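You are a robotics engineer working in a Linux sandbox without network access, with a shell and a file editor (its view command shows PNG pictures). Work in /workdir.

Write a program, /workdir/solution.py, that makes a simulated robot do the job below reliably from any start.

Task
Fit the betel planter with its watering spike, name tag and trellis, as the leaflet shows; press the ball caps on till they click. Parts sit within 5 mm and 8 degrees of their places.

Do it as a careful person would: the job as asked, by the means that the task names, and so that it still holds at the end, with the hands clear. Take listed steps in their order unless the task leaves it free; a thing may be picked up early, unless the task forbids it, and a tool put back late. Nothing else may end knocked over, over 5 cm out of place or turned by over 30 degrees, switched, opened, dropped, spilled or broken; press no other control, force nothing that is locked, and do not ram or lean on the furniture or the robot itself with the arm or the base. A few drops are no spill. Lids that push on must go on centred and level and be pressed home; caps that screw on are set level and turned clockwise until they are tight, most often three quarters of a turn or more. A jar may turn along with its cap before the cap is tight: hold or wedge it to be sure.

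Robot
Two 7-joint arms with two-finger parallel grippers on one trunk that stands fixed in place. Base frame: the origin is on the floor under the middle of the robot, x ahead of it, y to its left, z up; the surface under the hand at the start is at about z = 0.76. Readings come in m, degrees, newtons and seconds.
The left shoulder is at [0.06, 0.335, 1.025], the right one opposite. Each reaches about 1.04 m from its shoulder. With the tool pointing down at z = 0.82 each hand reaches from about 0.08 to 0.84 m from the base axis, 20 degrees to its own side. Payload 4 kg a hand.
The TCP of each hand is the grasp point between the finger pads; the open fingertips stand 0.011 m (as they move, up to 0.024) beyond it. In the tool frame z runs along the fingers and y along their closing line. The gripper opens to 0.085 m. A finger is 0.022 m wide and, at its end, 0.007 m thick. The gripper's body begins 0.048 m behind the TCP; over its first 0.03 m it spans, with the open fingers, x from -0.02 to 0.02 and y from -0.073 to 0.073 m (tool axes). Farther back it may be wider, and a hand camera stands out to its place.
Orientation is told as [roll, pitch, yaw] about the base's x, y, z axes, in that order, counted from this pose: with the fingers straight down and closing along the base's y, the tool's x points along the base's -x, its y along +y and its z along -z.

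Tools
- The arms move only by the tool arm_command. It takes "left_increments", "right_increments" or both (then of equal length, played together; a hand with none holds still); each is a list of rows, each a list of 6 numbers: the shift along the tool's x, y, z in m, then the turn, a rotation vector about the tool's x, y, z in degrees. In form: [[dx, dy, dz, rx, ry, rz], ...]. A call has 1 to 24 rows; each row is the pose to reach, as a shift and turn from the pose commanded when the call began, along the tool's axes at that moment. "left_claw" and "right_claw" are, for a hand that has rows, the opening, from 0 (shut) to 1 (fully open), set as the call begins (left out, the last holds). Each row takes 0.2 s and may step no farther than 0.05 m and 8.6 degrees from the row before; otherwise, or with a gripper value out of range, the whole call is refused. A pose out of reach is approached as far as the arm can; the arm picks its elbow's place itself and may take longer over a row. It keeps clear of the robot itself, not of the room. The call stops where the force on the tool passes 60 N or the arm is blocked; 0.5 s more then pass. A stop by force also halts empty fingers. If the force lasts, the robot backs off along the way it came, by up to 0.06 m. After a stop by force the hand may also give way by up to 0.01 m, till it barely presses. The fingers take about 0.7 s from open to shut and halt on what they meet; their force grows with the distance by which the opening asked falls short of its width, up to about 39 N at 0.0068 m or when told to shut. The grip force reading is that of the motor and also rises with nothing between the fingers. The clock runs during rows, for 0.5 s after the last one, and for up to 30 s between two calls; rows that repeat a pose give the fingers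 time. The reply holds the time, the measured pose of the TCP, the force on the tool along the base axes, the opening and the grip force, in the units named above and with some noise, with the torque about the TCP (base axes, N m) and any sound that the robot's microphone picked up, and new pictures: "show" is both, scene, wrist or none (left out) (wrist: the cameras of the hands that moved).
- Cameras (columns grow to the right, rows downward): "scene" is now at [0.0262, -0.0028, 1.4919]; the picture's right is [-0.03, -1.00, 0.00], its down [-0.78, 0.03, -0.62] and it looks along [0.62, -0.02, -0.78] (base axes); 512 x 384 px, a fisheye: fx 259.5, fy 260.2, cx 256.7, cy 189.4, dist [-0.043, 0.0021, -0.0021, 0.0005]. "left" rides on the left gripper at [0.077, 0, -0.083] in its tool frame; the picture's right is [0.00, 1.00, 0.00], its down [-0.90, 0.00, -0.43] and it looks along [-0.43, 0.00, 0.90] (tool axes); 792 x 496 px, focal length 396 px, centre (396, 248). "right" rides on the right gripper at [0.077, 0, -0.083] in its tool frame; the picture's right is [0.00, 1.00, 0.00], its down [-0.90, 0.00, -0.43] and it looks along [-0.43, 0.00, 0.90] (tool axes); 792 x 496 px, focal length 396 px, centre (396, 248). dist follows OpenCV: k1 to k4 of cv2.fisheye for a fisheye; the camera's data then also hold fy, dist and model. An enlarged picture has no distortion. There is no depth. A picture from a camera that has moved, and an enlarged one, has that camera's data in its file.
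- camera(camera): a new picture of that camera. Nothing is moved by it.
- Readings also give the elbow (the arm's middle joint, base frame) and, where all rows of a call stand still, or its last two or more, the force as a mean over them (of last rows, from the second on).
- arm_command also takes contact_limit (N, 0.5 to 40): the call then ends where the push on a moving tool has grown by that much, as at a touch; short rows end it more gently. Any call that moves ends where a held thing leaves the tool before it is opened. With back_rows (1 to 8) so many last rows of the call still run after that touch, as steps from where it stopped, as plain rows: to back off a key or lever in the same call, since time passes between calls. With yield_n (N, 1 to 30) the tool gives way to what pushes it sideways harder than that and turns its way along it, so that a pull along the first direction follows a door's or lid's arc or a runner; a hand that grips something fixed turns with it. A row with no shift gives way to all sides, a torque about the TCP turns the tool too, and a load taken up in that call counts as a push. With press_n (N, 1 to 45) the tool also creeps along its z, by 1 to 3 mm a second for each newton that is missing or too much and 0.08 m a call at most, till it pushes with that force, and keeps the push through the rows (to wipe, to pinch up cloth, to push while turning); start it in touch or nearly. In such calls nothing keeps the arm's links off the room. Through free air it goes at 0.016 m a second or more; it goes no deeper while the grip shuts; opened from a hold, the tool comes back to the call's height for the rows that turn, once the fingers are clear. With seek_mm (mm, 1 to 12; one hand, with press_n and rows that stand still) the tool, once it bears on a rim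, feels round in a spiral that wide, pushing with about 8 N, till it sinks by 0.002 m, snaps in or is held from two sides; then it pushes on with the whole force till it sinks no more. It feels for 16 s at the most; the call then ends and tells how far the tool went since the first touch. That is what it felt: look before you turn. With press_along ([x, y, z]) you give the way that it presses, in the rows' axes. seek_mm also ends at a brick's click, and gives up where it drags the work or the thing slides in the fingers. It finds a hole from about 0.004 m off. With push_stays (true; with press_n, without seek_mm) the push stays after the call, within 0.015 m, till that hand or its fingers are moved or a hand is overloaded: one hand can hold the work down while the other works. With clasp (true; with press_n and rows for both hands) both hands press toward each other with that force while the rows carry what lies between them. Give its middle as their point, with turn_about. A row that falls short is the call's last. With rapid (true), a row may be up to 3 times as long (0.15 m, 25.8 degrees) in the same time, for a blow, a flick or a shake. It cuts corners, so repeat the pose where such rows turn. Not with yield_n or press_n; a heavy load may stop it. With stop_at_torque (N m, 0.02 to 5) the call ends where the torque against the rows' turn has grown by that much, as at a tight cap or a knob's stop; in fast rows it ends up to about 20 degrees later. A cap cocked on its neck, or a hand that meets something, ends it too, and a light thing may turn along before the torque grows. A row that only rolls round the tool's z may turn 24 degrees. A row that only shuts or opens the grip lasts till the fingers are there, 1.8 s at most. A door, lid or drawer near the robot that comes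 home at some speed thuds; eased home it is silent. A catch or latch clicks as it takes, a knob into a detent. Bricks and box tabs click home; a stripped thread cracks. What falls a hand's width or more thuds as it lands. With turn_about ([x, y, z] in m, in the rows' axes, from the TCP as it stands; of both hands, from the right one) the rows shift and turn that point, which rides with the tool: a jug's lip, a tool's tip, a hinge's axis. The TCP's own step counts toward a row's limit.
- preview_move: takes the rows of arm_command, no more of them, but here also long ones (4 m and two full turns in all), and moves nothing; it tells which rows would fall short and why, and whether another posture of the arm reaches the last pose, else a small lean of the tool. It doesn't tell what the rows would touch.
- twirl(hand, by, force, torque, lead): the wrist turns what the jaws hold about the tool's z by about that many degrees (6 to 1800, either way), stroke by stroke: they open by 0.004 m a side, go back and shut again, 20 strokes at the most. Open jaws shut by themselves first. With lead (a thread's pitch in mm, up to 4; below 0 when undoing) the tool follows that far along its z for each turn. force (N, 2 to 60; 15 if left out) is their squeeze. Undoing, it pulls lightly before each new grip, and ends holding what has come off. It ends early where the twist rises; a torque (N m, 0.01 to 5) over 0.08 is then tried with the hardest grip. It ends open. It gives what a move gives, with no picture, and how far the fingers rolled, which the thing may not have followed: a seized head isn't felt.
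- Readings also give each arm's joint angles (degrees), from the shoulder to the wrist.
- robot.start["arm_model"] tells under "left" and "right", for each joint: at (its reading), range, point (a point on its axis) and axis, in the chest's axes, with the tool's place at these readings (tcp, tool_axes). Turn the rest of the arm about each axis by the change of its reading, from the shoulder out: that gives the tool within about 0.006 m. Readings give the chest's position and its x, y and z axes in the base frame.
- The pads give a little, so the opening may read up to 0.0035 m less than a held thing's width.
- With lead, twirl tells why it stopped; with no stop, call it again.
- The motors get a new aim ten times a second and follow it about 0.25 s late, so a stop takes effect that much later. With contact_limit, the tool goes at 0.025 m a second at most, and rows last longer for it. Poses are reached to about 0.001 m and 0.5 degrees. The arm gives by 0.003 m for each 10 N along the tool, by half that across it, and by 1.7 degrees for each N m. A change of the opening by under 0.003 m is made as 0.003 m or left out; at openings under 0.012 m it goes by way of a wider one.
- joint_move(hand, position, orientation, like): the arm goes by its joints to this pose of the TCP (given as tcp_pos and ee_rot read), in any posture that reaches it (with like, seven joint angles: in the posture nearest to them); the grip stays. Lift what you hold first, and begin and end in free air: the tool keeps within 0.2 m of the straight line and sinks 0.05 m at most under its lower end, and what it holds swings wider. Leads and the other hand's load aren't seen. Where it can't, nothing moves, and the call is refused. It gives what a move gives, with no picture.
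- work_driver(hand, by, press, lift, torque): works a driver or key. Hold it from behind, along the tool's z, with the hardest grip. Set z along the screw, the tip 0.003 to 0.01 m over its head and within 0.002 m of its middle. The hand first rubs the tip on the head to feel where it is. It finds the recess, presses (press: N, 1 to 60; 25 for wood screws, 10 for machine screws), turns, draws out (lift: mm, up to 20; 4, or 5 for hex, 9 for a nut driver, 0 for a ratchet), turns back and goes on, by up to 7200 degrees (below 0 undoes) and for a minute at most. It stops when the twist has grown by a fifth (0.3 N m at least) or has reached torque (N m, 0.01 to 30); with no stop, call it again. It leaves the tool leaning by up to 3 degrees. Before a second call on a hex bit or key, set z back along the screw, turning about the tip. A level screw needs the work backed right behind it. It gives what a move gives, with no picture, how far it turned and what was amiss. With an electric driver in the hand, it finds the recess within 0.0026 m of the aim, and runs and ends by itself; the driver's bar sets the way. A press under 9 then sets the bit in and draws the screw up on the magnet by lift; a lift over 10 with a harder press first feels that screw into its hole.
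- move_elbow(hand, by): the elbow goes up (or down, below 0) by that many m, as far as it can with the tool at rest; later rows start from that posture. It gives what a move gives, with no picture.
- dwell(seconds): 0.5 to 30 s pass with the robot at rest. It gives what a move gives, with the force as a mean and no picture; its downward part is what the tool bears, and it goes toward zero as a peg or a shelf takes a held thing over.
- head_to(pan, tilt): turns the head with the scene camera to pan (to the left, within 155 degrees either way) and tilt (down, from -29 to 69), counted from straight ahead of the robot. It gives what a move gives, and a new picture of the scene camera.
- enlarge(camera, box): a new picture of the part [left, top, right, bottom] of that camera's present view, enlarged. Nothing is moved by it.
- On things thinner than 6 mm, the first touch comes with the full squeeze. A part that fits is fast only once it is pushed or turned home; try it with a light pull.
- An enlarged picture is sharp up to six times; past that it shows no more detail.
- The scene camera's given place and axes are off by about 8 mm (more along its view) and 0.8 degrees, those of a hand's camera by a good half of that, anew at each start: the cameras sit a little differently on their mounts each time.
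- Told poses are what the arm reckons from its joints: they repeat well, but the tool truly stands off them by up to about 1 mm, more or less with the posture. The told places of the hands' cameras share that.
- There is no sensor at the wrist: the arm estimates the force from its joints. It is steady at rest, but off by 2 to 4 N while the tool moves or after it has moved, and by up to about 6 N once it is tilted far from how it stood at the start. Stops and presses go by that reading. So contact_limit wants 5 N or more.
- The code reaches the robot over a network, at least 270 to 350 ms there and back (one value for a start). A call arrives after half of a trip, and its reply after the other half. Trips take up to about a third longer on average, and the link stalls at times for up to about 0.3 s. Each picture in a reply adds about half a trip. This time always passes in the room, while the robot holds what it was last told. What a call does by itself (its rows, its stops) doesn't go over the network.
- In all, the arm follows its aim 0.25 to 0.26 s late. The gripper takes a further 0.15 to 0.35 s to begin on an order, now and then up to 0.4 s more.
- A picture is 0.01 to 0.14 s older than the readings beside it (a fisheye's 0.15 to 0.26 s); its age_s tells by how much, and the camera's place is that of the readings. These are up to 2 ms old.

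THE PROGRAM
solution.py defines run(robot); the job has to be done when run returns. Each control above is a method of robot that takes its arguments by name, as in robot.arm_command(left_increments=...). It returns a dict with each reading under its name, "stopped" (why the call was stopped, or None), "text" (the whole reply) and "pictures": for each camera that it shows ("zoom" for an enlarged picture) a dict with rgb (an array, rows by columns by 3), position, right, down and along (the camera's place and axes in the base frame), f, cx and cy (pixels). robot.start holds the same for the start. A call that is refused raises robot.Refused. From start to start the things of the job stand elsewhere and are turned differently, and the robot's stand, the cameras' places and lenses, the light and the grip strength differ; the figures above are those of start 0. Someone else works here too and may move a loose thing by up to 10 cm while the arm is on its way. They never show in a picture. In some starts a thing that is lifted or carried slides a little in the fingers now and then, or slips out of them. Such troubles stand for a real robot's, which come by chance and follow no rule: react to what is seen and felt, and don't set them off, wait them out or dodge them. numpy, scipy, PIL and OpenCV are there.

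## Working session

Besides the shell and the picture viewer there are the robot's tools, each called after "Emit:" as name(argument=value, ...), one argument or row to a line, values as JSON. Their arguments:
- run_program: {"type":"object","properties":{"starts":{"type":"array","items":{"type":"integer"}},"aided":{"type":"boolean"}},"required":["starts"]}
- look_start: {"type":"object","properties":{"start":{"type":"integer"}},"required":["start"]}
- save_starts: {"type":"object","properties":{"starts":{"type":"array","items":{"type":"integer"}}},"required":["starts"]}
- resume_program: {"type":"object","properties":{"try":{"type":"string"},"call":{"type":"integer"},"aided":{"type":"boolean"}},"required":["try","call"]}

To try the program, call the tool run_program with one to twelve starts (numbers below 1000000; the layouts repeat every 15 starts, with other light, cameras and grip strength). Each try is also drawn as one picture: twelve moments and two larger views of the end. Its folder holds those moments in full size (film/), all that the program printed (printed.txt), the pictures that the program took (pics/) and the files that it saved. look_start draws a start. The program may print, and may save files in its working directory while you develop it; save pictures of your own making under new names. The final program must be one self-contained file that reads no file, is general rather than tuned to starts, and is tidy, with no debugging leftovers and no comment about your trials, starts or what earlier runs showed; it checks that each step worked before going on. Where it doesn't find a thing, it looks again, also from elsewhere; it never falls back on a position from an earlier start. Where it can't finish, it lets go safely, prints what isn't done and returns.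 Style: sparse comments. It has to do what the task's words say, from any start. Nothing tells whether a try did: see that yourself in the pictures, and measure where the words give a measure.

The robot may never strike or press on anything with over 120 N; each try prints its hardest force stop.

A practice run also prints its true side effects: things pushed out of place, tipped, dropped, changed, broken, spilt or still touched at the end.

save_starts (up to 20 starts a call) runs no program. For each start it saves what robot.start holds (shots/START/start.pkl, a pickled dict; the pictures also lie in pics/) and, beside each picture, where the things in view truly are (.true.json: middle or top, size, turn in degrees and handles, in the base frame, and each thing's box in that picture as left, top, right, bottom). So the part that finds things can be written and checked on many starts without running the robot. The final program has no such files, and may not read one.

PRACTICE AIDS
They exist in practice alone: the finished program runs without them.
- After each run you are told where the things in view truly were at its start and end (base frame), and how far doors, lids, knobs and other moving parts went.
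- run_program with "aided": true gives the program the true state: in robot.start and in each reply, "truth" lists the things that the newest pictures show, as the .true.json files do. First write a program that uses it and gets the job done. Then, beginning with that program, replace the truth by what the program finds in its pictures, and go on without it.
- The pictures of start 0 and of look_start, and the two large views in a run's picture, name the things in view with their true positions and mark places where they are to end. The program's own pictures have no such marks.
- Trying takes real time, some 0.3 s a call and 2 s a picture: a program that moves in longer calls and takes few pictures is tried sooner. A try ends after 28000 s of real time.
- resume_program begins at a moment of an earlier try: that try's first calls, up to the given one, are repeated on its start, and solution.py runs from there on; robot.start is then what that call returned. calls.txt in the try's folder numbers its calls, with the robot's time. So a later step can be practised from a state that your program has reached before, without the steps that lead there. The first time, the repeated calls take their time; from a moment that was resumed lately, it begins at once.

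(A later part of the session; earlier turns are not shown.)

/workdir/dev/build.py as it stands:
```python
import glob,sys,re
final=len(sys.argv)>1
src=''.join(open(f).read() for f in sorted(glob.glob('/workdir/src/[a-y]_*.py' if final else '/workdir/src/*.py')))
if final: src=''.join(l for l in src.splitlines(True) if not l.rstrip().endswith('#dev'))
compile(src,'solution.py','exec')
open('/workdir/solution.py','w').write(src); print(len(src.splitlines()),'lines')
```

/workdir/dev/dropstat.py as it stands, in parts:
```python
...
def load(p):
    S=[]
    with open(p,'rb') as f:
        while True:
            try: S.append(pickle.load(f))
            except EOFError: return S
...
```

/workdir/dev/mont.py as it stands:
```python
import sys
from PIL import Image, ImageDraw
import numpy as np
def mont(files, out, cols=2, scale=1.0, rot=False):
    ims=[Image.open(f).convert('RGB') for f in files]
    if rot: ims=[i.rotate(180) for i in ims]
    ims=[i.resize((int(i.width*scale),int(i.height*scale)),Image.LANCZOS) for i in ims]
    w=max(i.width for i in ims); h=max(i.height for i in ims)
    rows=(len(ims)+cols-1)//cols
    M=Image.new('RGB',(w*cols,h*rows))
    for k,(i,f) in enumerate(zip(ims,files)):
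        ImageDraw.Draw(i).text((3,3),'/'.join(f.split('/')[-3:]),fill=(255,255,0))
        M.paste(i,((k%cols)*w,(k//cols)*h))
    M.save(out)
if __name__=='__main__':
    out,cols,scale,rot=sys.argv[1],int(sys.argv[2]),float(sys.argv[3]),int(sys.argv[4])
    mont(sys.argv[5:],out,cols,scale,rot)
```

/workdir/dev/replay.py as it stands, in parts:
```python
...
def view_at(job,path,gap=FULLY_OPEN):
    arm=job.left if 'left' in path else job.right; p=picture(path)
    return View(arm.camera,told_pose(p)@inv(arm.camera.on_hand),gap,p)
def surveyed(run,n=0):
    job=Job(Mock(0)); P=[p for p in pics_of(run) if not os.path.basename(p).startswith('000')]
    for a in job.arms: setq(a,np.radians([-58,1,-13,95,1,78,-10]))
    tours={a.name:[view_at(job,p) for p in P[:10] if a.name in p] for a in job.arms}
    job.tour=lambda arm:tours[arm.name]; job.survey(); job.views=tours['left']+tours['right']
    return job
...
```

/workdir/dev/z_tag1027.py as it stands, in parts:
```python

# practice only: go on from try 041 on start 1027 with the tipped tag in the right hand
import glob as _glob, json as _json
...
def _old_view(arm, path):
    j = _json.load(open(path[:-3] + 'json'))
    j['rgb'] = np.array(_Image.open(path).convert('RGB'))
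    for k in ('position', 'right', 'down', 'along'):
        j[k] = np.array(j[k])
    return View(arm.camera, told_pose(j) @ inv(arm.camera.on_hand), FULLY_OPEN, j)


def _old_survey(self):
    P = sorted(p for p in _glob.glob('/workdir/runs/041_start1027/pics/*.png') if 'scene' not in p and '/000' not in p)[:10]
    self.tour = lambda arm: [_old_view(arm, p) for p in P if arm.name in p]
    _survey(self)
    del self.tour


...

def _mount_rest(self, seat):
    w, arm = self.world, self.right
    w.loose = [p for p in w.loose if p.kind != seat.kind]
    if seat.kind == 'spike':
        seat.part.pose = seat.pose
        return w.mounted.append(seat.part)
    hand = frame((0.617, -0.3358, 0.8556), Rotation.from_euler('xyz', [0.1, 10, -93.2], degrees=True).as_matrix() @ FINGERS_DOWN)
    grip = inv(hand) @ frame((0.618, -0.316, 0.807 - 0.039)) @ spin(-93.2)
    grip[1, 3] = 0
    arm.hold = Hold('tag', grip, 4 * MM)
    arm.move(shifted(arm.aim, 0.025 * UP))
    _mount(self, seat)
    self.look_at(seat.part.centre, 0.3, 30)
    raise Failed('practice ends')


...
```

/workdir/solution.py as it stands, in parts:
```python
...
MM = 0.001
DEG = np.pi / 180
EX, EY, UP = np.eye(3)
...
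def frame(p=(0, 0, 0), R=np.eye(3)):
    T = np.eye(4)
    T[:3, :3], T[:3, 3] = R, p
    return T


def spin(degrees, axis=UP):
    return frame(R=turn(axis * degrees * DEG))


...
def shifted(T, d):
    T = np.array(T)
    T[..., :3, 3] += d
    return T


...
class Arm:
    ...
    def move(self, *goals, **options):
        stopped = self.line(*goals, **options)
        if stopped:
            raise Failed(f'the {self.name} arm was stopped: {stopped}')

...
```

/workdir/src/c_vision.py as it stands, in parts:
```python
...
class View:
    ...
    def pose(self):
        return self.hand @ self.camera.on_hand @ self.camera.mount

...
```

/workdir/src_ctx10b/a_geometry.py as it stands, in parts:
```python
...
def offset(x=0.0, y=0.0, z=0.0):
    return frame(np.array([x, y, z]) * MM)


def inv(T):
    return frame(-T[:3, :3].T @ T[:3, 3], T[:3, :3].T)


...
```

```bash
cd /workdir && cat dev/endtag.py | head -30; python dev/endtag.py runs/050_start1040 0.707 0.107 34
```

```text
# usage: run planter_x planter_y yaw : crops round the tag's seat in every picture that shows it well, with the seated tag's corners marked
import sys,glob,json,numpy as np,cv2
run,x,y,yaw=sys.argv[1],*map(float,sys.argv[2:5]); a=np.radians(yaw); R=np.array([[np.cos(a),-np.sin(a),0],[np.sin(a),np.cos(a),0],[0,0,1]])
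o=np.array([x,y,.76])+R@[.034,-.034,.040]
C=o+np.array([(-22.8,0,78),(22.8,0,78),(22.8,0,52),(-22.8,0,52),(0,0,40.5)])*.001@R.T
out=[]
for f in sorted(glob.glob(run+'/pics/*t.json')):
    j=json.load(open(f)); A=np.array([j['right'],j['down'],j['along']]); c=(C-j['position'])@A.T
    if c[:,2].min()<.05: continue
    p=c[:,:2]/c[:,2:]*j['f']+[j['cx'],j['cy']]
    if p.min()<20 or p[:,0].max()>770 or p[:,1].max()>470: continue
    r=.055/c[:,2].mean()*j['f']; m=p.mean(0); s=110/r
    im=cv2.warpAffine(cv2.imread(f[:-4]+'png'),np.array([[s,0,110-s*m[0]],[0,s,110-s*m[1]]]),(220,220),flags=cv2.INTER_CUBIC)
    for q in (p-m)*s+110: cv2.circle(im,tuple(int(v) for v in q),2,(255,0,255),-1)
    cv2.putText(im,f.split('/')[-1][:-5],(3,12),0,.4,(255,255,255),1); out.append((abs(np.dot(R[:,1],(C.mean(0)-j['position'])))/c[:,2].mean()**2,int(f.split('/')[-1][:3]),im))
late=[v for v in out if v[1]>110]
pick=sorted(sorted(late[:-3],key=lambda v:-v[0])[:3],key=lambda v:v[1])+late[-3:]
cv2.imwrite(sys.argv[5] if len(sys.argv)>5 else '/tmp/s.png',np.hstack([v[2] for v in pick]))
```

View /tmp/s.png

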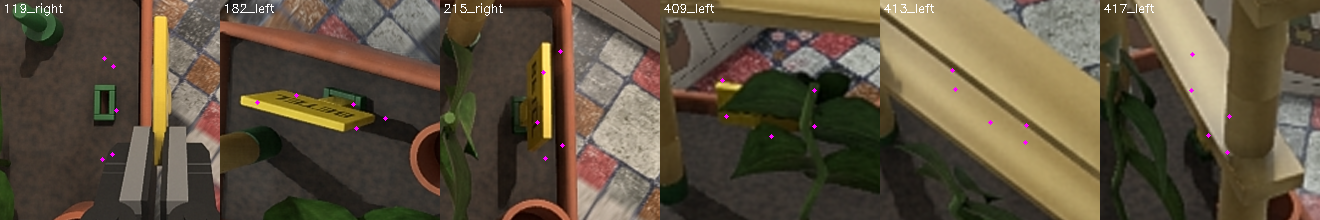

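View /workdir/runs/050_start1047/film.png

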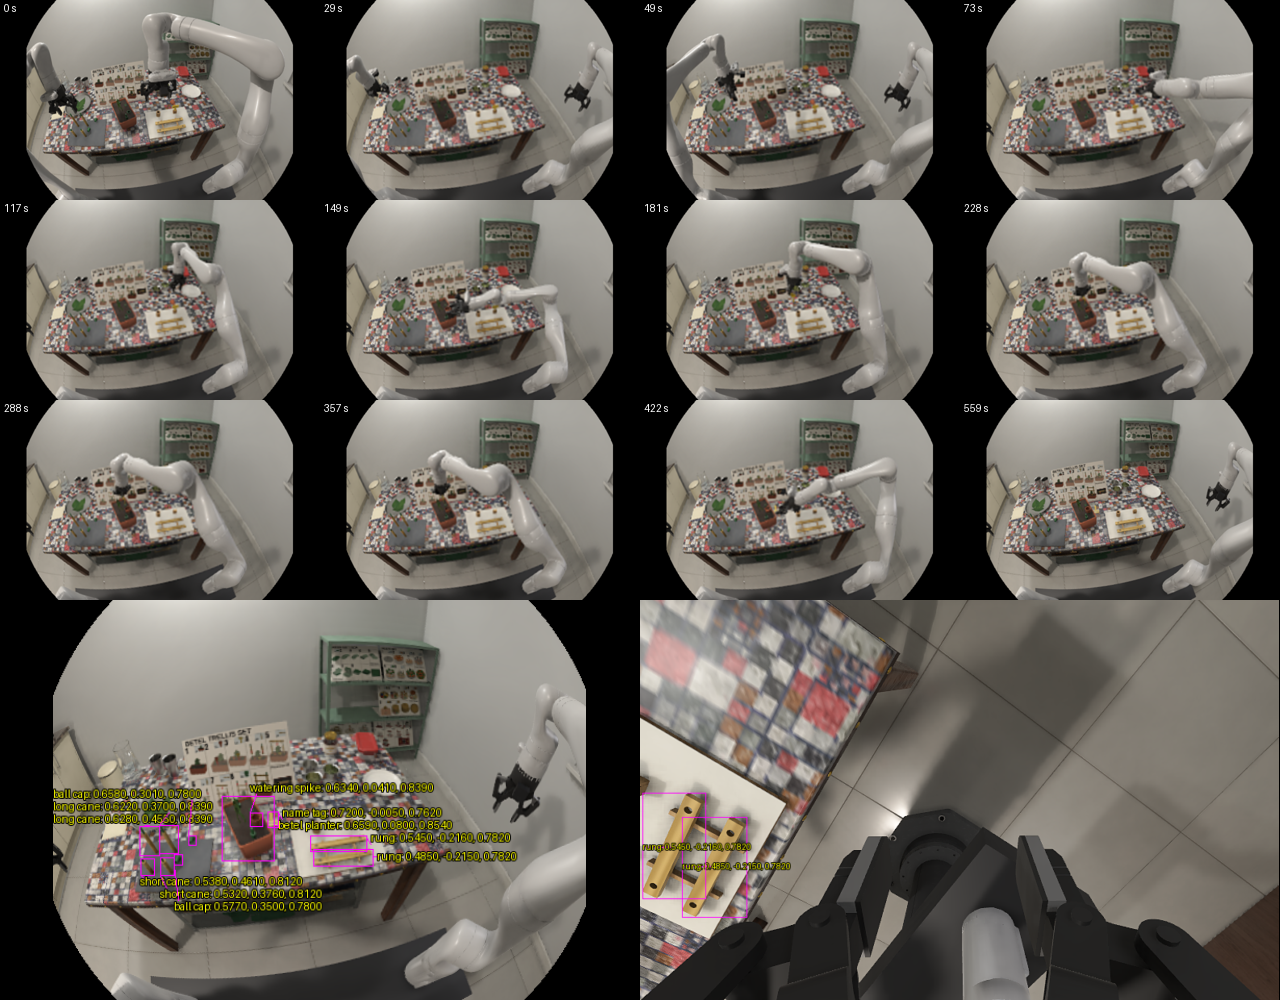

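```bash
cd /workdir; cp solution.py final050_backup.txt; R=runs/050_start1047; awk '{printf "%s:%s:%s ", $1,$2,substr($4,1,3)}' $R/calls.txt | cut -c700-4200; echo; ls $R/pics | grep png | tr '\n' ' '
```

```text
.8:arm 59:147.2:arm 60:148.6:arm 61:150.4:arm 62:150.8:cam 63:161.3:arm 64:163.8:joi 65:165.9:joi 66:166.3:cam 67:168.1:arm 68:168.4:cam 69:170.3:arm 70:170.6:cam 71:173.9:arm 72:175.3:arm 73:177.2:arm 74:181.0:joi 75:184.6:joi 76:185.0:cam 77:187.3:arm 78:187.7:cam 79:189.4:arm 80:190.5:arm 81:193.7:arm 82:194.8:arm 83:195.8:arm 84:199.2:arm 85:200.2:arm 86:201.2:arm 87:204.3:arm 88:205.3:arm 89:206.3:arm 90:210.6:arm 91:211.6:arm 92:212.7:arm 93:215.8:arm 94:216.9:arm 95:217.9:arm 96:222.5:arm 97:224.0:arm 98:225.0:arm 99:227.9:arm 100:229.0:arm 101:230.0:arm 102:233.1:arm 103:234.2:arm 104:235.2:arm 105:239.5:arm 106:240.6:arm 107:241.6:arm 108:244.4:arm 109:245.4:arm 110:246.4:arm 111:249.6:arm 112:250.7:arm 113:252.0:arm 114:255.2:arm 115:256.2:arm 116:257.4:arm 117:260.7:arm 118:261.8:arm 119:262.8:arm 120:265.7:arm 121:266.7:arm 122:267.8:arm 123:271.0:arm 124:272.0:arm 125:273.0:arm 126:276.2:arm 127:277.2:arm 128:278.3:arm 129:282.6:arm 130:283.7:arm 131:284.7:arm 132:288.5:arm 133:289.5:arm 134:290.5:arm 135:293.8:arm 136:294.9:arm 137:295.9:arm 138:299.0:arm 139:300.1:arm 140:301.2:arm 141:304.4:arm 142:305.4:arm 143:306.5:arm 144:310.1:arm 145:311.2:arm 146:312.2:arm 147:315.2:arm 148:316.2:arm 149:317.2:arm 150:320.4:arm 151:321.4:arm 152:322.4:arm 153:325.8:arm 154:326.8:arm 155:328.1:arm 156:331.4:arm 157:332.5:arm 158:333.5:arm 159:337.9:arm 160:338.9:arm 161:340.2:arm 162:344.5:arm 163:345.6:arm 164:346.6:arm 165:349.9:arm 166:350.9:arm 167:351.9:arm 168:355.1:arm 169:356.2:arm 170:357.2:arm 171:360.6:arm 172:361.6:arm 173:362.9:arm 174:366.7:arm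 175:368.0:arm 176:369.0:arm 177:374.9:arm 178:376.4:arm 179:378.7:arm 180:382.8:joi 181:386.2:joi 182:388.6:arm 183:390.1:arm 184:391.7:arm 185:393.2:arm 186:395.9:joi 187:398.6:joi 188:401.5:joi 189:401.9:cam 190:405.0:joi 191:407.9:joi 192:410.9:joi 193:411.3:cam 194:414.0:joi 195:416.7:joi 196:419.1:joi 197:419.5:cam 198:422.0:joi 199:424.1:joi 200:426.6:joi 201:428.8:joi 202:431.3:joi 203:431.6:cam 204:434.1:joi 205:436.4:joi 206:436.7:cam 207:440.7:joi 208:441.1:cam 209:475.3:joi 210:479.4:joi 211:483.5:joi 212:483.9:cam 213:487.1:joi 214:490.0:joi 215:493.0:joi 216:493.3:cam 217:496.1:joi 218:498.6:joi 219:501.1:joi 220:501.4:cam 221:504.4:joi 222:506.6:joi 223:509.3:joi 224:511.5:joi 225:513.6:joi 226:513.9:cam 227:516.5:joi 228:518.7:joi 229:519.1:cam 230:522.9:joi 231:523.2:cam 232:555.2:joi 233:557.0:joi 234:559.0:joi 

000_left.png 000_right.png 000_scene.png 011_left.png 013_left.png 018_left.png 022_left.png 026_left.png 035_right.png 038_right.png 042_right.png 046_right.png 050_right.png 054_right.png 057_right.png 059_right.png 070_right.png 073_right.png 075_right.png 081_right.png 086_right.png 088_right.png 091_right.png 098_right.png 100_right.png 225_right.png 229_right.png 233_right.png 240_right.png 243_right.png 245_right.png 250_right.png 254_right.png 259_right.png 265_right.png 268_right.png 270_right.png 
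```

```bash
cd /workdir && P=runs/050_start1047/pics; python dev/mont.py /tmp/s.png 2 1 0 $P/091_right.png $P/098_right.png $P/100_right.png $P/225_right.png $P/229_right.png $P/243_right.png; python dev/endtag.py runs/050_start1047 0.659 0.080 18 /tmp/s2.png
```

```text
(no output)
```

View /tmp/s.png

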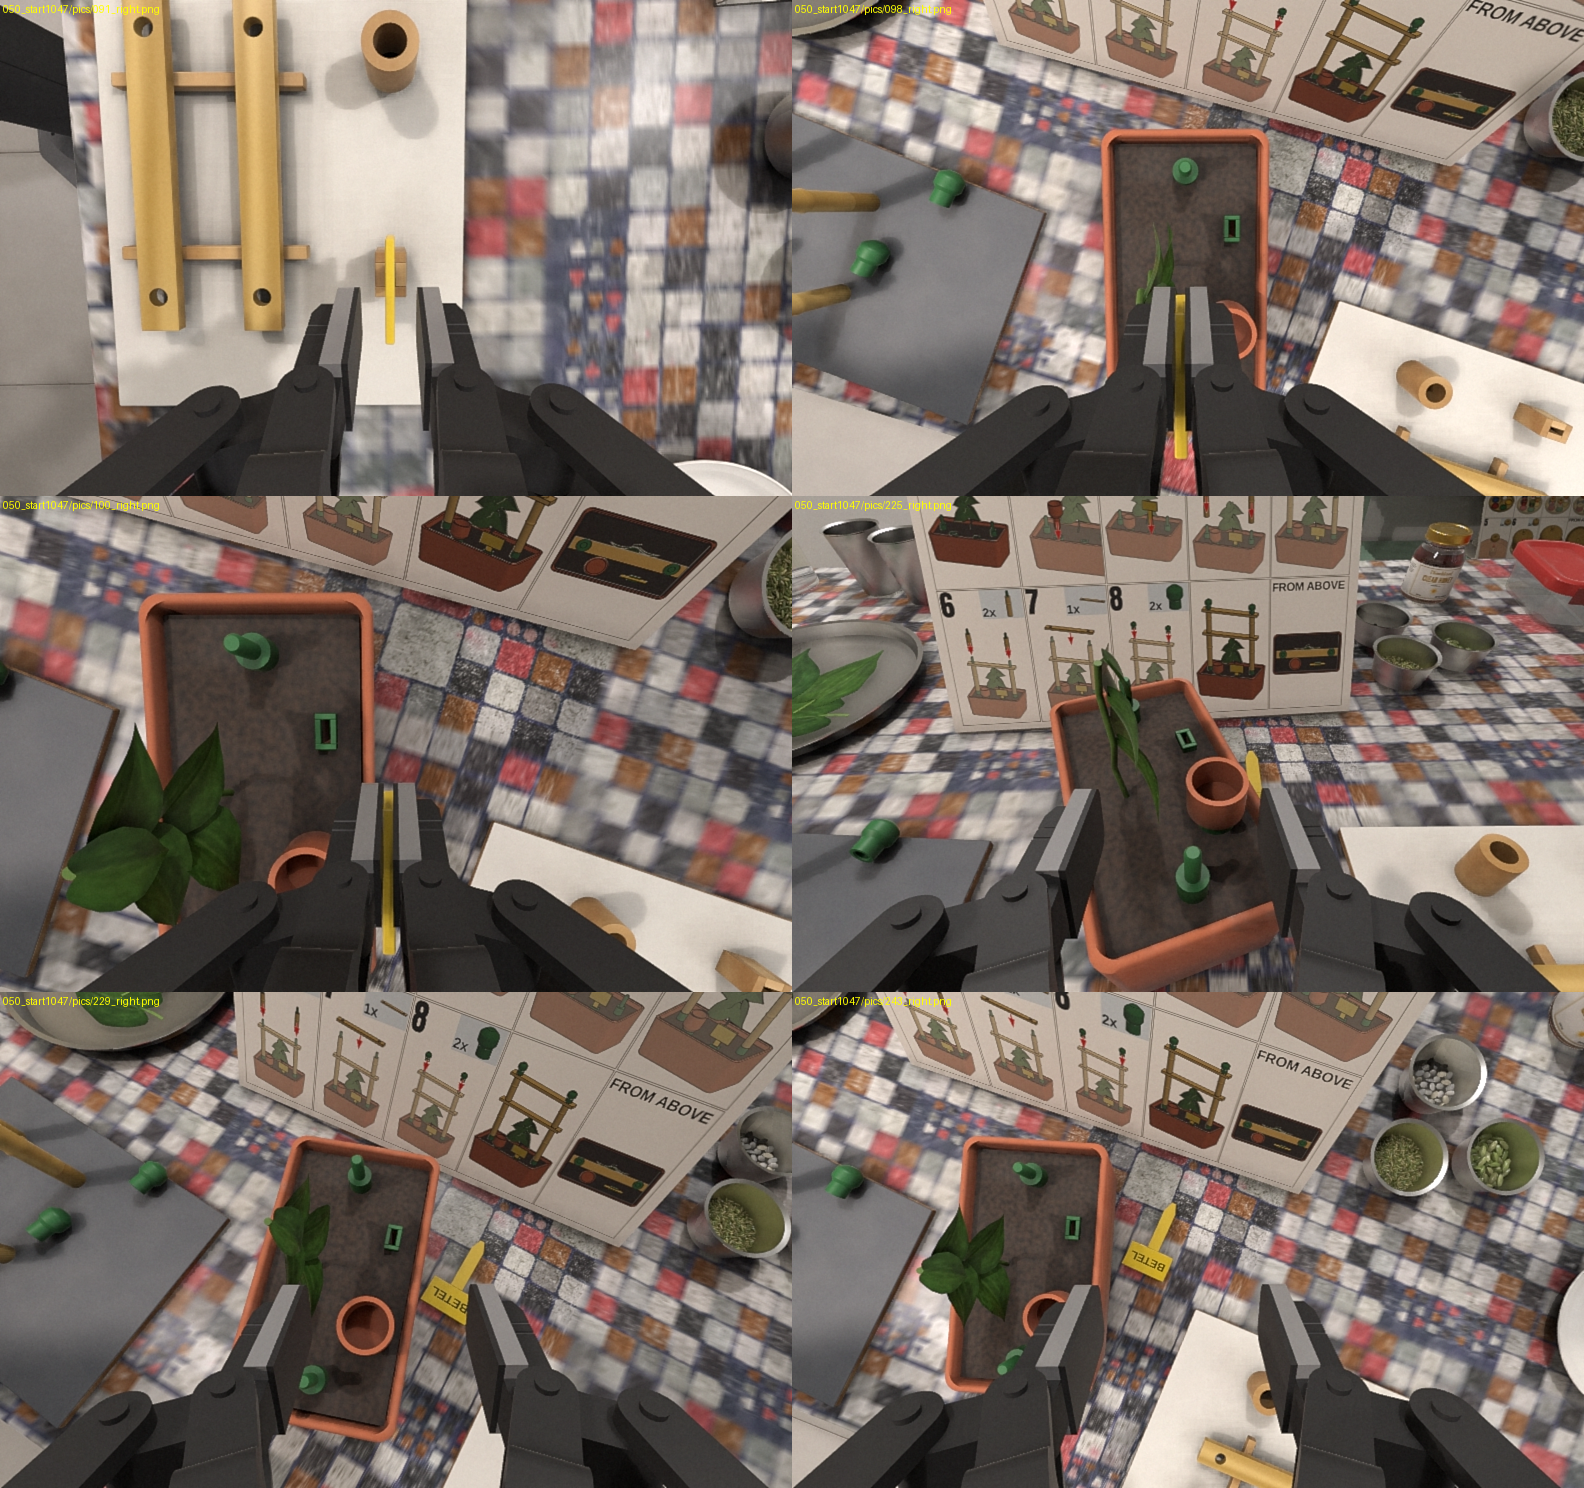

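```bash
cd /workdir && cat > /tmp/p.py <<'EOF'
exec(open('/workdir/dev/replay.py').read())
run='/workdir/runs/050_start1047'
job=surveyed(run)
w=job.world
tag=[p for p in w.loose if p.kind=='tag'][0]
v=view_at(job,run+'/pics/091_right.png',0.018)
hand=v.hand@offset(z=55)
print('tag',tag.centre,tag.pose[:3,0]); print('hand',hand[:3,3],hand[:3,2]); print('hand in tag',(inv(tag.pose)@hand).round(4))
print('planter',w.fixed['planter'].pose.round(4))
for n in('098','100'): print(view_at(job,run+f'/pics/{n}_right.png').hand.round(4))
pickle.dump(hand,open('/tmp/hand1047.pkl','wb'))
EOF
timeout 500 python /tmp/p.py; cat dev/offline.py | head -60
```

```text
tag [ 0.62 -0.28  0.81] [0.01 1.   0.  ]
hand [ 0.62 -0.26  0.86] [ 0.01  0.35 -0.94]
hand in tag [[ 0.94  0.    0.35  0.01]
 [ 0.   -1.   -0.   -0.  ]
 [ 0.35  0.   -0.94  0.09]
 [ 0.    0.    0.    1.  ]]
planter [[ 0.95 -0.31  0.    0.66]
 [ 0.31  0.95  0.    0.08]
 [-0.   -0.    1.    0.76]
 [ 0.    0.    0.    1.  ]]
[[ 0.89  0.31  0.32  0.66]
 [ 0.29 -0.95  0.11  0.08]
 [ 0.34 -0.   -0.94  1.03]
 [ 0.    0.    0.    1.  ]]
[[ 0.89  0.31  0.32  0.69]
 [ 0.29 -0.95  0.11  0.02]
 [ 0.34 -0.   -0.94  0.95]
 [ 0.    0.    0.    1.  ]]
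import os,json,warnings; warnings.simplefilter('ignore')
exec(open('/workdir/dev/load.py').read())
class Mock:
    class Refused(Exception): pass
    def __init__(s,n): s.start=pickle.load(open(f'/workdir/shots/{n}/start.pkl','rb'))
def setq(arm,q):
    T=arm.chain.forward(q[None])[0][0]; arm.reply=dict(arm.reply); arm.reply[arm.name+'_joint angles']=list(q/DEG); arm.reply[arm.name+'_tcp_pos']=T[:3,3]
    arm.reply[arm.name+'_ee_rot']=Rotation.from_matrix(T[:3,:3]@FINGERS_DOWN).as_euler('xyz',degrees=True); arm.aim=T
Arm.hop=lambda s,goal,q:setq(s,q)
def _line(s,*goals,**k):
    for g in goals: setq(s,s.posture(g,s.q))
Arm.line=_line
def _jaws(s,g): s.reply=dict(s.reply); s.reply[s.name+'_finger_gap']=g
Arm.jaws=_jaws
def build(n):
    truth={}
    for f in glob.glob(f'/workdir/shots/{n}/pics/*.true.json'):
        for t in json.load(open(f))['things']: truth[(t['name'],tuple(t['centre']))]=t
    if os.path.exists(f'/workdir/runs/014_start{n}/log.pkl'):
        for r in pickle.load(open(f'/workdir/runs/014_start{n}/log.pkl','rb')):
            for t in r['truth']:
                if not any(k[0]==t['name'] and norm(np.array(k[1])-t['centre'])<.02 for k in truth): truth[(t['name'],tuple(t['centre']))]=t
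    truth=list(truth.values()); job=Job(Mock(n)); w=job.world
    for t in true_things(truth):
        if t.kind in PARTS: w.loose.append(t)
        else: w.fixed[t.kind]=t
    w.gone=lambda *a:False; w.find=lambda *a:[]; w.take_stock([])
    p=w.fixed['planter'].pose[:3,3]
    w.keep_out={'leaflet':Thing('leaflet',frame(p+0.18*EX)@spin(30,EY)),'clutter':Thing('clutter',frame((max(p[0]+.3,.95),0,.76)))}
    for a in job.arms: setq(a,np.radians([-58,1,-13,95,1,78,-10]))
    planter=w.fixed['planter']
    far_first = sorted(PEGS, key=lambda x: -x * planter.pose[0, 0])
    lower = [Seat('long cane', 25, (planter, (x, 0, 115))) for x in far_first]
    joints = [(seat.part, (0, 0, 143)) for seat in lower]
    upper = [Seat('short cane', 25, joint) for joint in joints]
    tips = [(seat.part, (0, 0, 89)) for seat in upper]
    job.seats = [Seat('spike', 35, (planter, (*SOCKET, 80))), Seat('tag', 40.5, (planter, (*SLOT, 80.5))),*lower, Seat('rung', 33, *joints), *upper, Seat('rung', 19, *tips),*(Seat('cap', 11, tip) for tip in tips)]
    return job
def sim(job,seat):
    w=job.world; t0=time.time(); msg=''
    for attempt in range(4):
        parts=sorted([p for p in w.loose if p.kind==seat.kind],key=lambda p:norm(p.centre-seat.pose[:3,3])); target=seat
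        if seat.kind=='tag' and parts[0].pose[2,2]<.7: target=Seat('tag',30,(w.fixed['rack'],(60,65,38)))
        for limit in (EASY,np.inf):
            plan=next(filter(None,(job.plan(p,target,limit) for p in parts)),None)
            if plan: break
            plan,t2=next(filter(None,(job.detour(p,[target],limit) for p in parts)),(None,None))
            if plan: target=t2; break
        if not plan: return msg+'NO PLAN'
        arm,part,part.pose,hand,width,q,_=plan
        msg+=f"{arm.name[0]}{'W' if width>.04 else ''} c{job.cost:.1f} t{np.arctan2(hand[0,2]+hand[1,2],-hand[2,2])/DEG:.0f}"
        job.use(arm); arm.jaws(width+OPEN_TO_TAKE); above=part.pose@hand@offset(z=-100)
        S=job.sights([(part,(part.pose@hand@offset(z=12))[:3,3])],above,arm.posture(above,q)); arm.travel(*S[0]); msg+=f' s{len(S)}'
        w.loose.remove(part); arm.jaws(width); arm.line(above,part.pose@hand); arm.hold=Hold(part.kind,inv(hand),width); arm.line(shifted(arm.aim,UP*LIFT))
        pl=job.easiest_placing(target)
        if not pl: return msg+' NO PLACING'
        hover=shifted(target.poses[pl[0]]@hand,UP*(target.depth+.018))
        if isinstance(target,Seat):
            S=job.sights([(t,e) for (t,_),e in zip(target.mouths,target.entries)],hover,arm.posture(hover,pl.q)); arm.travel(*S[0]); msg+=f'{len(S)}'
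        else: arm.travel(hover,arm.posture(hover,pl.q))
```

```bash
cd /workdir && python - <<'EOF'
s=open('/workdir/dev/z_tag1027.py').read()
s=s.replace('041_start1027','050_start1047').replace('try 041 on start 1027 with the tipped tag','try 050 on start 1047 with the tag')
a=s.index("    hand = frame((0.617"); b=s.index("    grip[1, 3] = 0")
s=s[:a]+"    hand = _old_view(arm, '/workdir/runs/050_start1047/pics/091_right.png').hand @ offset(z=55)\n    grip = inv(hand) @ frame((0.619, -0.277, 0.768)) @ spin(89)\n    log('grip', inv(grip)[:3, 3] / MM)\n"+s[b:]
s=s.replace("    arm.move(shifted(arm.aim, 0.025 * UP))\n","    _tell(arm)\n")
s=s.replace("def _mount_rest(self, seat):",'''def _tell(arm):
    r = arm.robot.camera(camera=arm.name)
    for t in r.get('truth', []):
        if 'tag' in t['name'] and arm.hold:
            part = arm.hold.part(arm.pose)
            log('TRUTH', t['centre'], t['yaw'], t['tilt'], 'off', (t['centre'] - part.centre) @ part.pose[:3, :3] / MM, 'thought tilt', np.arccos(part.pose[2, 2].clip(-1, 1)) / DEG)


_line = Arm.line


def _line_told(self, *goals, **options):
    stopped = _line(self, *goals, **options)
    if options.get('contact_limit') == 6:
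        _tell(self)
    return stopped


Arm.line = _line_told


def _mount_rest(self, seat):''')
open('/workdir/dev/z_tag1047.py','w').write(s)
EOF
cp dev/z_tag1047.py src/zz_t.py && python dev/build.py && rm src/zz_t.py
```

```text
1990 lines
```

Emit:
resume_program(
  try="050_start1047",
  call=78,
  aided=true,
)

```text
start 1047: the program ran to its end; ended at 267 s after 36 calls; force stops 0; side effects: none; picture: runs/051_start1047/film.png
truly, at the start (base frame, m): betel planter middle [0.659, 0.08, 0.854], turned 18.0 degrees; long cane middle [0.628, 0.455, 0.839], turned -94.0 degrees; rung middle [0.485, -0.215, 0.782], turned -91.0 degrees; short cane middle [0.538, 0.461, 0.812], turned -94.0 degrees; long cane middle [0.622, 0.37, 0.839], turned -94.0 degrees; rung middle [0.545, -0.216, 0.782], turned -91.0 degrees; short cane middle [0.532, 0.376, 0.812], turned -94.0 degrees; watering spike middle [0.697, -0.295, 0.774], turned -69.0 degrees; name tag middle [0.619, -0.277, 0.807], turned -91.0 degrees; ball cap middle [0.577, 0.35, 0.78], turned -13.0 degrees; ball cap middle [0.658, 0.301, 0.78], turned -9.0 degrees; cane board middle [0.562, 0.374, 0.775], turned -94.0 degrees; rung board middle [0.555, -0.216, 0.782], turned -91.0 degrees
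truly, at the end (base frame, m): betel planter middle [0.659, 0.08, 0.854], turned 18.0 degrees; long cane middle [0.628, 0.455, 0.839], turned -94.0 degrees; rung middle [0.485, -0.215, 0.782], turned -91.0 degrees; short cane middle [0.538, 0.461, 0.812], turned -94.0 degrees; long cane middle [0.622, 0.37, 0.839], turned -94.0 degrees; rung middle [0.545, -0.216, 0.782], turned -91.0 degrees; short cane middle [0.532, 0.376, 0.812], turned -94.0 degrees; watering spike middle [0.634, 0.041, 0.839], turned 3.0 degrees; ball cap middle [0.577, 0.35, 0.78], turned -13.0 degrees; ball cap middle [0.658, 0.301, 0.78], turned -9.0 degrees
Not finished: practice ends. Not fitted: long cane, long cane, rung, short cane, short cane, rung, cap, cap.
```

```bash
cd /workdir && grep -v "travel\|stopped" runs/051_start1047/log.txt | cut -c1-190 | sed -n 9,60p
```

```text
[  0     0s] find cap 0.81 [577.  350.3 779.6] t96 0.78 [657.7 300.4 780.4] t96
[  0     0s] leaflet [0.8  0.08 0.76] [ 0.86  0.06 -0.5 ]
[  0     0s] dishes [0.87 0.51 0.76] 0.136 [ 0.81 -0.48  0.76] 0.084
[  0     0s] grip [13.03 -0.5  89.08]
[  1     0s] TRUTH [0.674, 0.013, 0.897] -162.0 0 off [ 0.46  0.13 -0.37] thought tilt 0.39
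[  1     0s] place [ 0.33  0.11 -0.94] shy 26.0
[  1     0s] sights [-49.  20.  80.] [-27. -46.   0.]
[  6   213s] measure planter 0.84 [-0.6   0.74 -0.12] [ 0.07  0.19 -0.15]
[ 10   220s] TRUTH [0.702, 0.059, 0.865] -161.0 0 off [ 0.78 -0.19 -0.55] thought tilt 0.14
[ 10   220s] INSERT tag [0. 0.] high 26.29 [ 0.35 -0.06] [2.5, 0.4, 0.4]
[ 13   224s] sights [-11.  33.  40.] [-27. -46.   0.]
[ 18   230s] SEATED tag 0.86 1.55 1.08
```

```bash
cd /workdir && cat > solution.py <<'EOF'
import numpy as np
def run(robot):
    r=robot.start
    print(r['time'],r['right_tcp_pos'],r['right_ee_rot'],r['right_force'],r['right_finger_gap'],(r['stopped'] or '')[:60])
    for t in robot.camera(camera='right').get('truth',[]):
        if 'tag' in t['name'] or 'planter' in t['name']: print({k:t[k] for k in t if k in('name','centre','yaw','tilt')})
    robot.enlarge(camera='right',box=[296,200,496,400])
EOF
python - <<'EOF'
import pickle
f=open('/workdir/runs/051_start1047/calls.pkl','rb')
while True:
    try: n,name,kw,r=pickle.load(f)
    except EOFError: break
    if 7<=n<=11 and 'right_tcp_pos' in r: print(n,name,kw if name=='arm_command' else '',r['time'],r['right_tcp_pos'],r['right_ee_rot'],r['stopped'])
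EOF
```

```text
7 arm_command {} 215.0 [0.7141, 0.0629, 0.9422] [0.2, 20.1, -161.3] None
8 arm_command {} 216.1 [0.7131, 0.0635, 0.942] [0.1, 20.1, -161.3] None
9 arm_command {'contact_limit': 6} 220.5 [0.7136, 0.0633, 0.9156] [0.1, 20.0, -161.3] None
11 arm_command {'right_claw': 0.1411764705882353} 222.4 [0.7136, 0.0633, 0.9156] [0.1, 20.0, -161.3] None
```

Emit:
resume_program(
  try="050_start1047",
  call=81,
  aided=true,
)

```text
start 1047: the program ran to its end; ended at 195 s after 2 calls; force stops 0; side effects: trellis tag is still touched; picture: runs/052_start1047/film.png
truly, at the start (base frame, m): betel planter middle [0.659, 0.08, 0.854], turned 18.0 degrees; long cane middle [0.628, 0.455, 0.839], turned -94.0 degrees; rung middle [0.485, -0.215, 0.782], turned -91.0 degrees; short cane middle [0.538, 0.461, 0.812], turned -94.0 degrees; long cane middle [0.622, 0.37, 0.839], turned -94.0 degrees; rung middle [0.545, -0.216, 0.782], turned -91.0 degrees; short cane middle [0.532, 0.376, 0.812], turned -94.0 degrees; watering spike middle [0.697, -0.295, 0.774], turned -69.0 degrees; name tag middle [0.619, -0.277, 0.807], turned -91.0 degrees; ball cap middle [0.577, 0.35, 0.78], turned -13.0 degrees; ball cap middle [0.658, 0.301, 0.78], turned -9.0 degrees; cane board middle [0.562, 0.374, 0.775], turned -94.0 degrees; rung board middle [0.555, -0.216, 0.782], turned -91.0 degrees
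truly, at the end (base frame, m): betel planter middle [0.659, 0.08, 0.854], turned 18.0 degrees; long cane middle [0.628, 0.455, 0.839], turned -94.0 degrees; rung middle [0.485, -0.215, 0.782], turned -91.0 degrees; short cane middle [0.538, 0.461, 0.812], turned -94.0 degrees; long cane middle [0.622, 0.37, 0.839], turned -94.0 degrees; rung middle [0.545, -0.216, 0.782], turned -91.0 degrees; short cane middle [0.532, 0.376, 0.812], turned -94.0 degrees; watering spike middle [0.634, 0.041, 0.839], turned 3.0 degrees; name tag middle [0.701, 0.059, 0.88], turned -162.0 degrees; ball cap middle [0.577, 0.35, 0.78], turned -13.0 degrees; ball cap middle [0.658, 0.301, 0.78], turned -9.0 degrees; leaflet middle [0.9, 0.093, 0.893], turned -87.0 degrees; steel cup of fennel seeds middle [0.88, -0.2, 0.78], turned -90.0 degrees; rung board middle [0.555, -0.216, 0.782], turned -91.0 degrees; cane board middle [0.562, 0.374, 0.775], turned -94.0 degrees
193.7 [0.7128, 0.0633, 0.9303] [-0.2, 20.0, -161.8] [1.9, -0.7, 1.8] 0.0041 stopped in row 12 (right hand): the force on the tool change
{'name': 'betel planter', 'centre': [0.659, 0.08, 0.854], 'yaw': 18.0, 'tilt': 0}
{'name': 'name tag', 'centre': [0.701, 0.059, 0.88], 'yaw': -162.0, 'tilt': 0}
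```

Emit:
resume_program(
  try="050_start1047",
  call=96,
  aided=true,
)

```text
start 1047: the program ran to its end; ended at 224 s after 2 calls; force stops 0; side effects: trellis tag is still touched; picture: runs/053_start1047/film.png
truly, at the start (base frame, m): betel planter middle [0.659, 0.08, 0.854], turned 18.0 degrees; long cane middle [0.628, 0.455, 0.839], turned -94.0 degrees; rung middle [0.485, -0.215, 0.782], turned -91.0 degrees; short cane middle [0.538, 0.461, 0.812], turned -94.0 degrees; long cane middle [0.622, 0.37, 0.839], turned -94.0 degrees; rung middle [0.545, -0.216, 0.782], turned -91.0 degrees; short cane middle [0.532, 0.376, 0.812], turned -94.0 degrees; watering spike middle [0.697, -0.295, 0.774], turned -69.0 degrees; name tag middle [0.619, -0.277, 0.807], turned -91.0 degrees; ball cap middle [0.577, 0.35, 0.78], turned -13.0 degrees; ball cap middle [0.658, 0.301, 0.78], turned -9.0 degrees; cane board middle [0.562, 0.374, 0.775], turned -94.0 degrees; rung board middle [0.555, -0.216, 0.782], turned -91.0 degrees
truly, at the end (base frame, m): betel planter middle [0.659, 0.08, 0.854], turned 18.0 degrees; long cane middle [0.628, 0.455, 0.839], turned -94.0 degrees; rung middle [0.485, -0.215, 0.782], turned -91.0 degrees; short cane middle [0.538, 0.461, 0.812], turned -94.0 degrees; long cane middle [0.622, 0.37, 0.839], turned -94.0 degrees; rung middle [0.545, -0.216, 0.782], turned -91.0 degrees; short cane middle [0.532, 0.376, 0.812], turned -94.0 degrees; watering spike middle [0.634, 0.041, 0.839], turned 3.0 degrees; name tag middle [0.702, 0.058, 0.872], turned -162.0 degrees; ball cap middle [0.577, 0.35, 0.78], turned -13.0 degrees; ball cap middle [0.658, 0.301, 0.78], turned -9.0 degrees;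 leaflet middle [0.9, 0.093, 0.893], turned -87.0 degrees; steel cup of fennel seeds middle [0.88, -0.2, 0.78], turned -90.0 degrees; rung board middle [0.555, -0.216, 0.782], turned -91.0 degrees; cane board middle [0.562, 0.374, 0.775], turned -94.0 degrees; steel cup of rock sugar middle [0.97, -0.205, 0.78], turned -90.0 degrees
222.5 [0.7113, 0.0613, 0.9234] [0.0, 23.4, -161.9] [0.8, 0.9, 1.8] 0.0041 stopped in row 19 (right hand): the force on the tool change
{'name': 'betel planter', 'centre': [0.659, 0.08, 0.854], 'yaw': 18.0, 'tilt': 0}
{'name': 'name tag', 'centre': [0.702, 0.058, 0.872], 'yaw': -162.0, 'tilt': 2}
```

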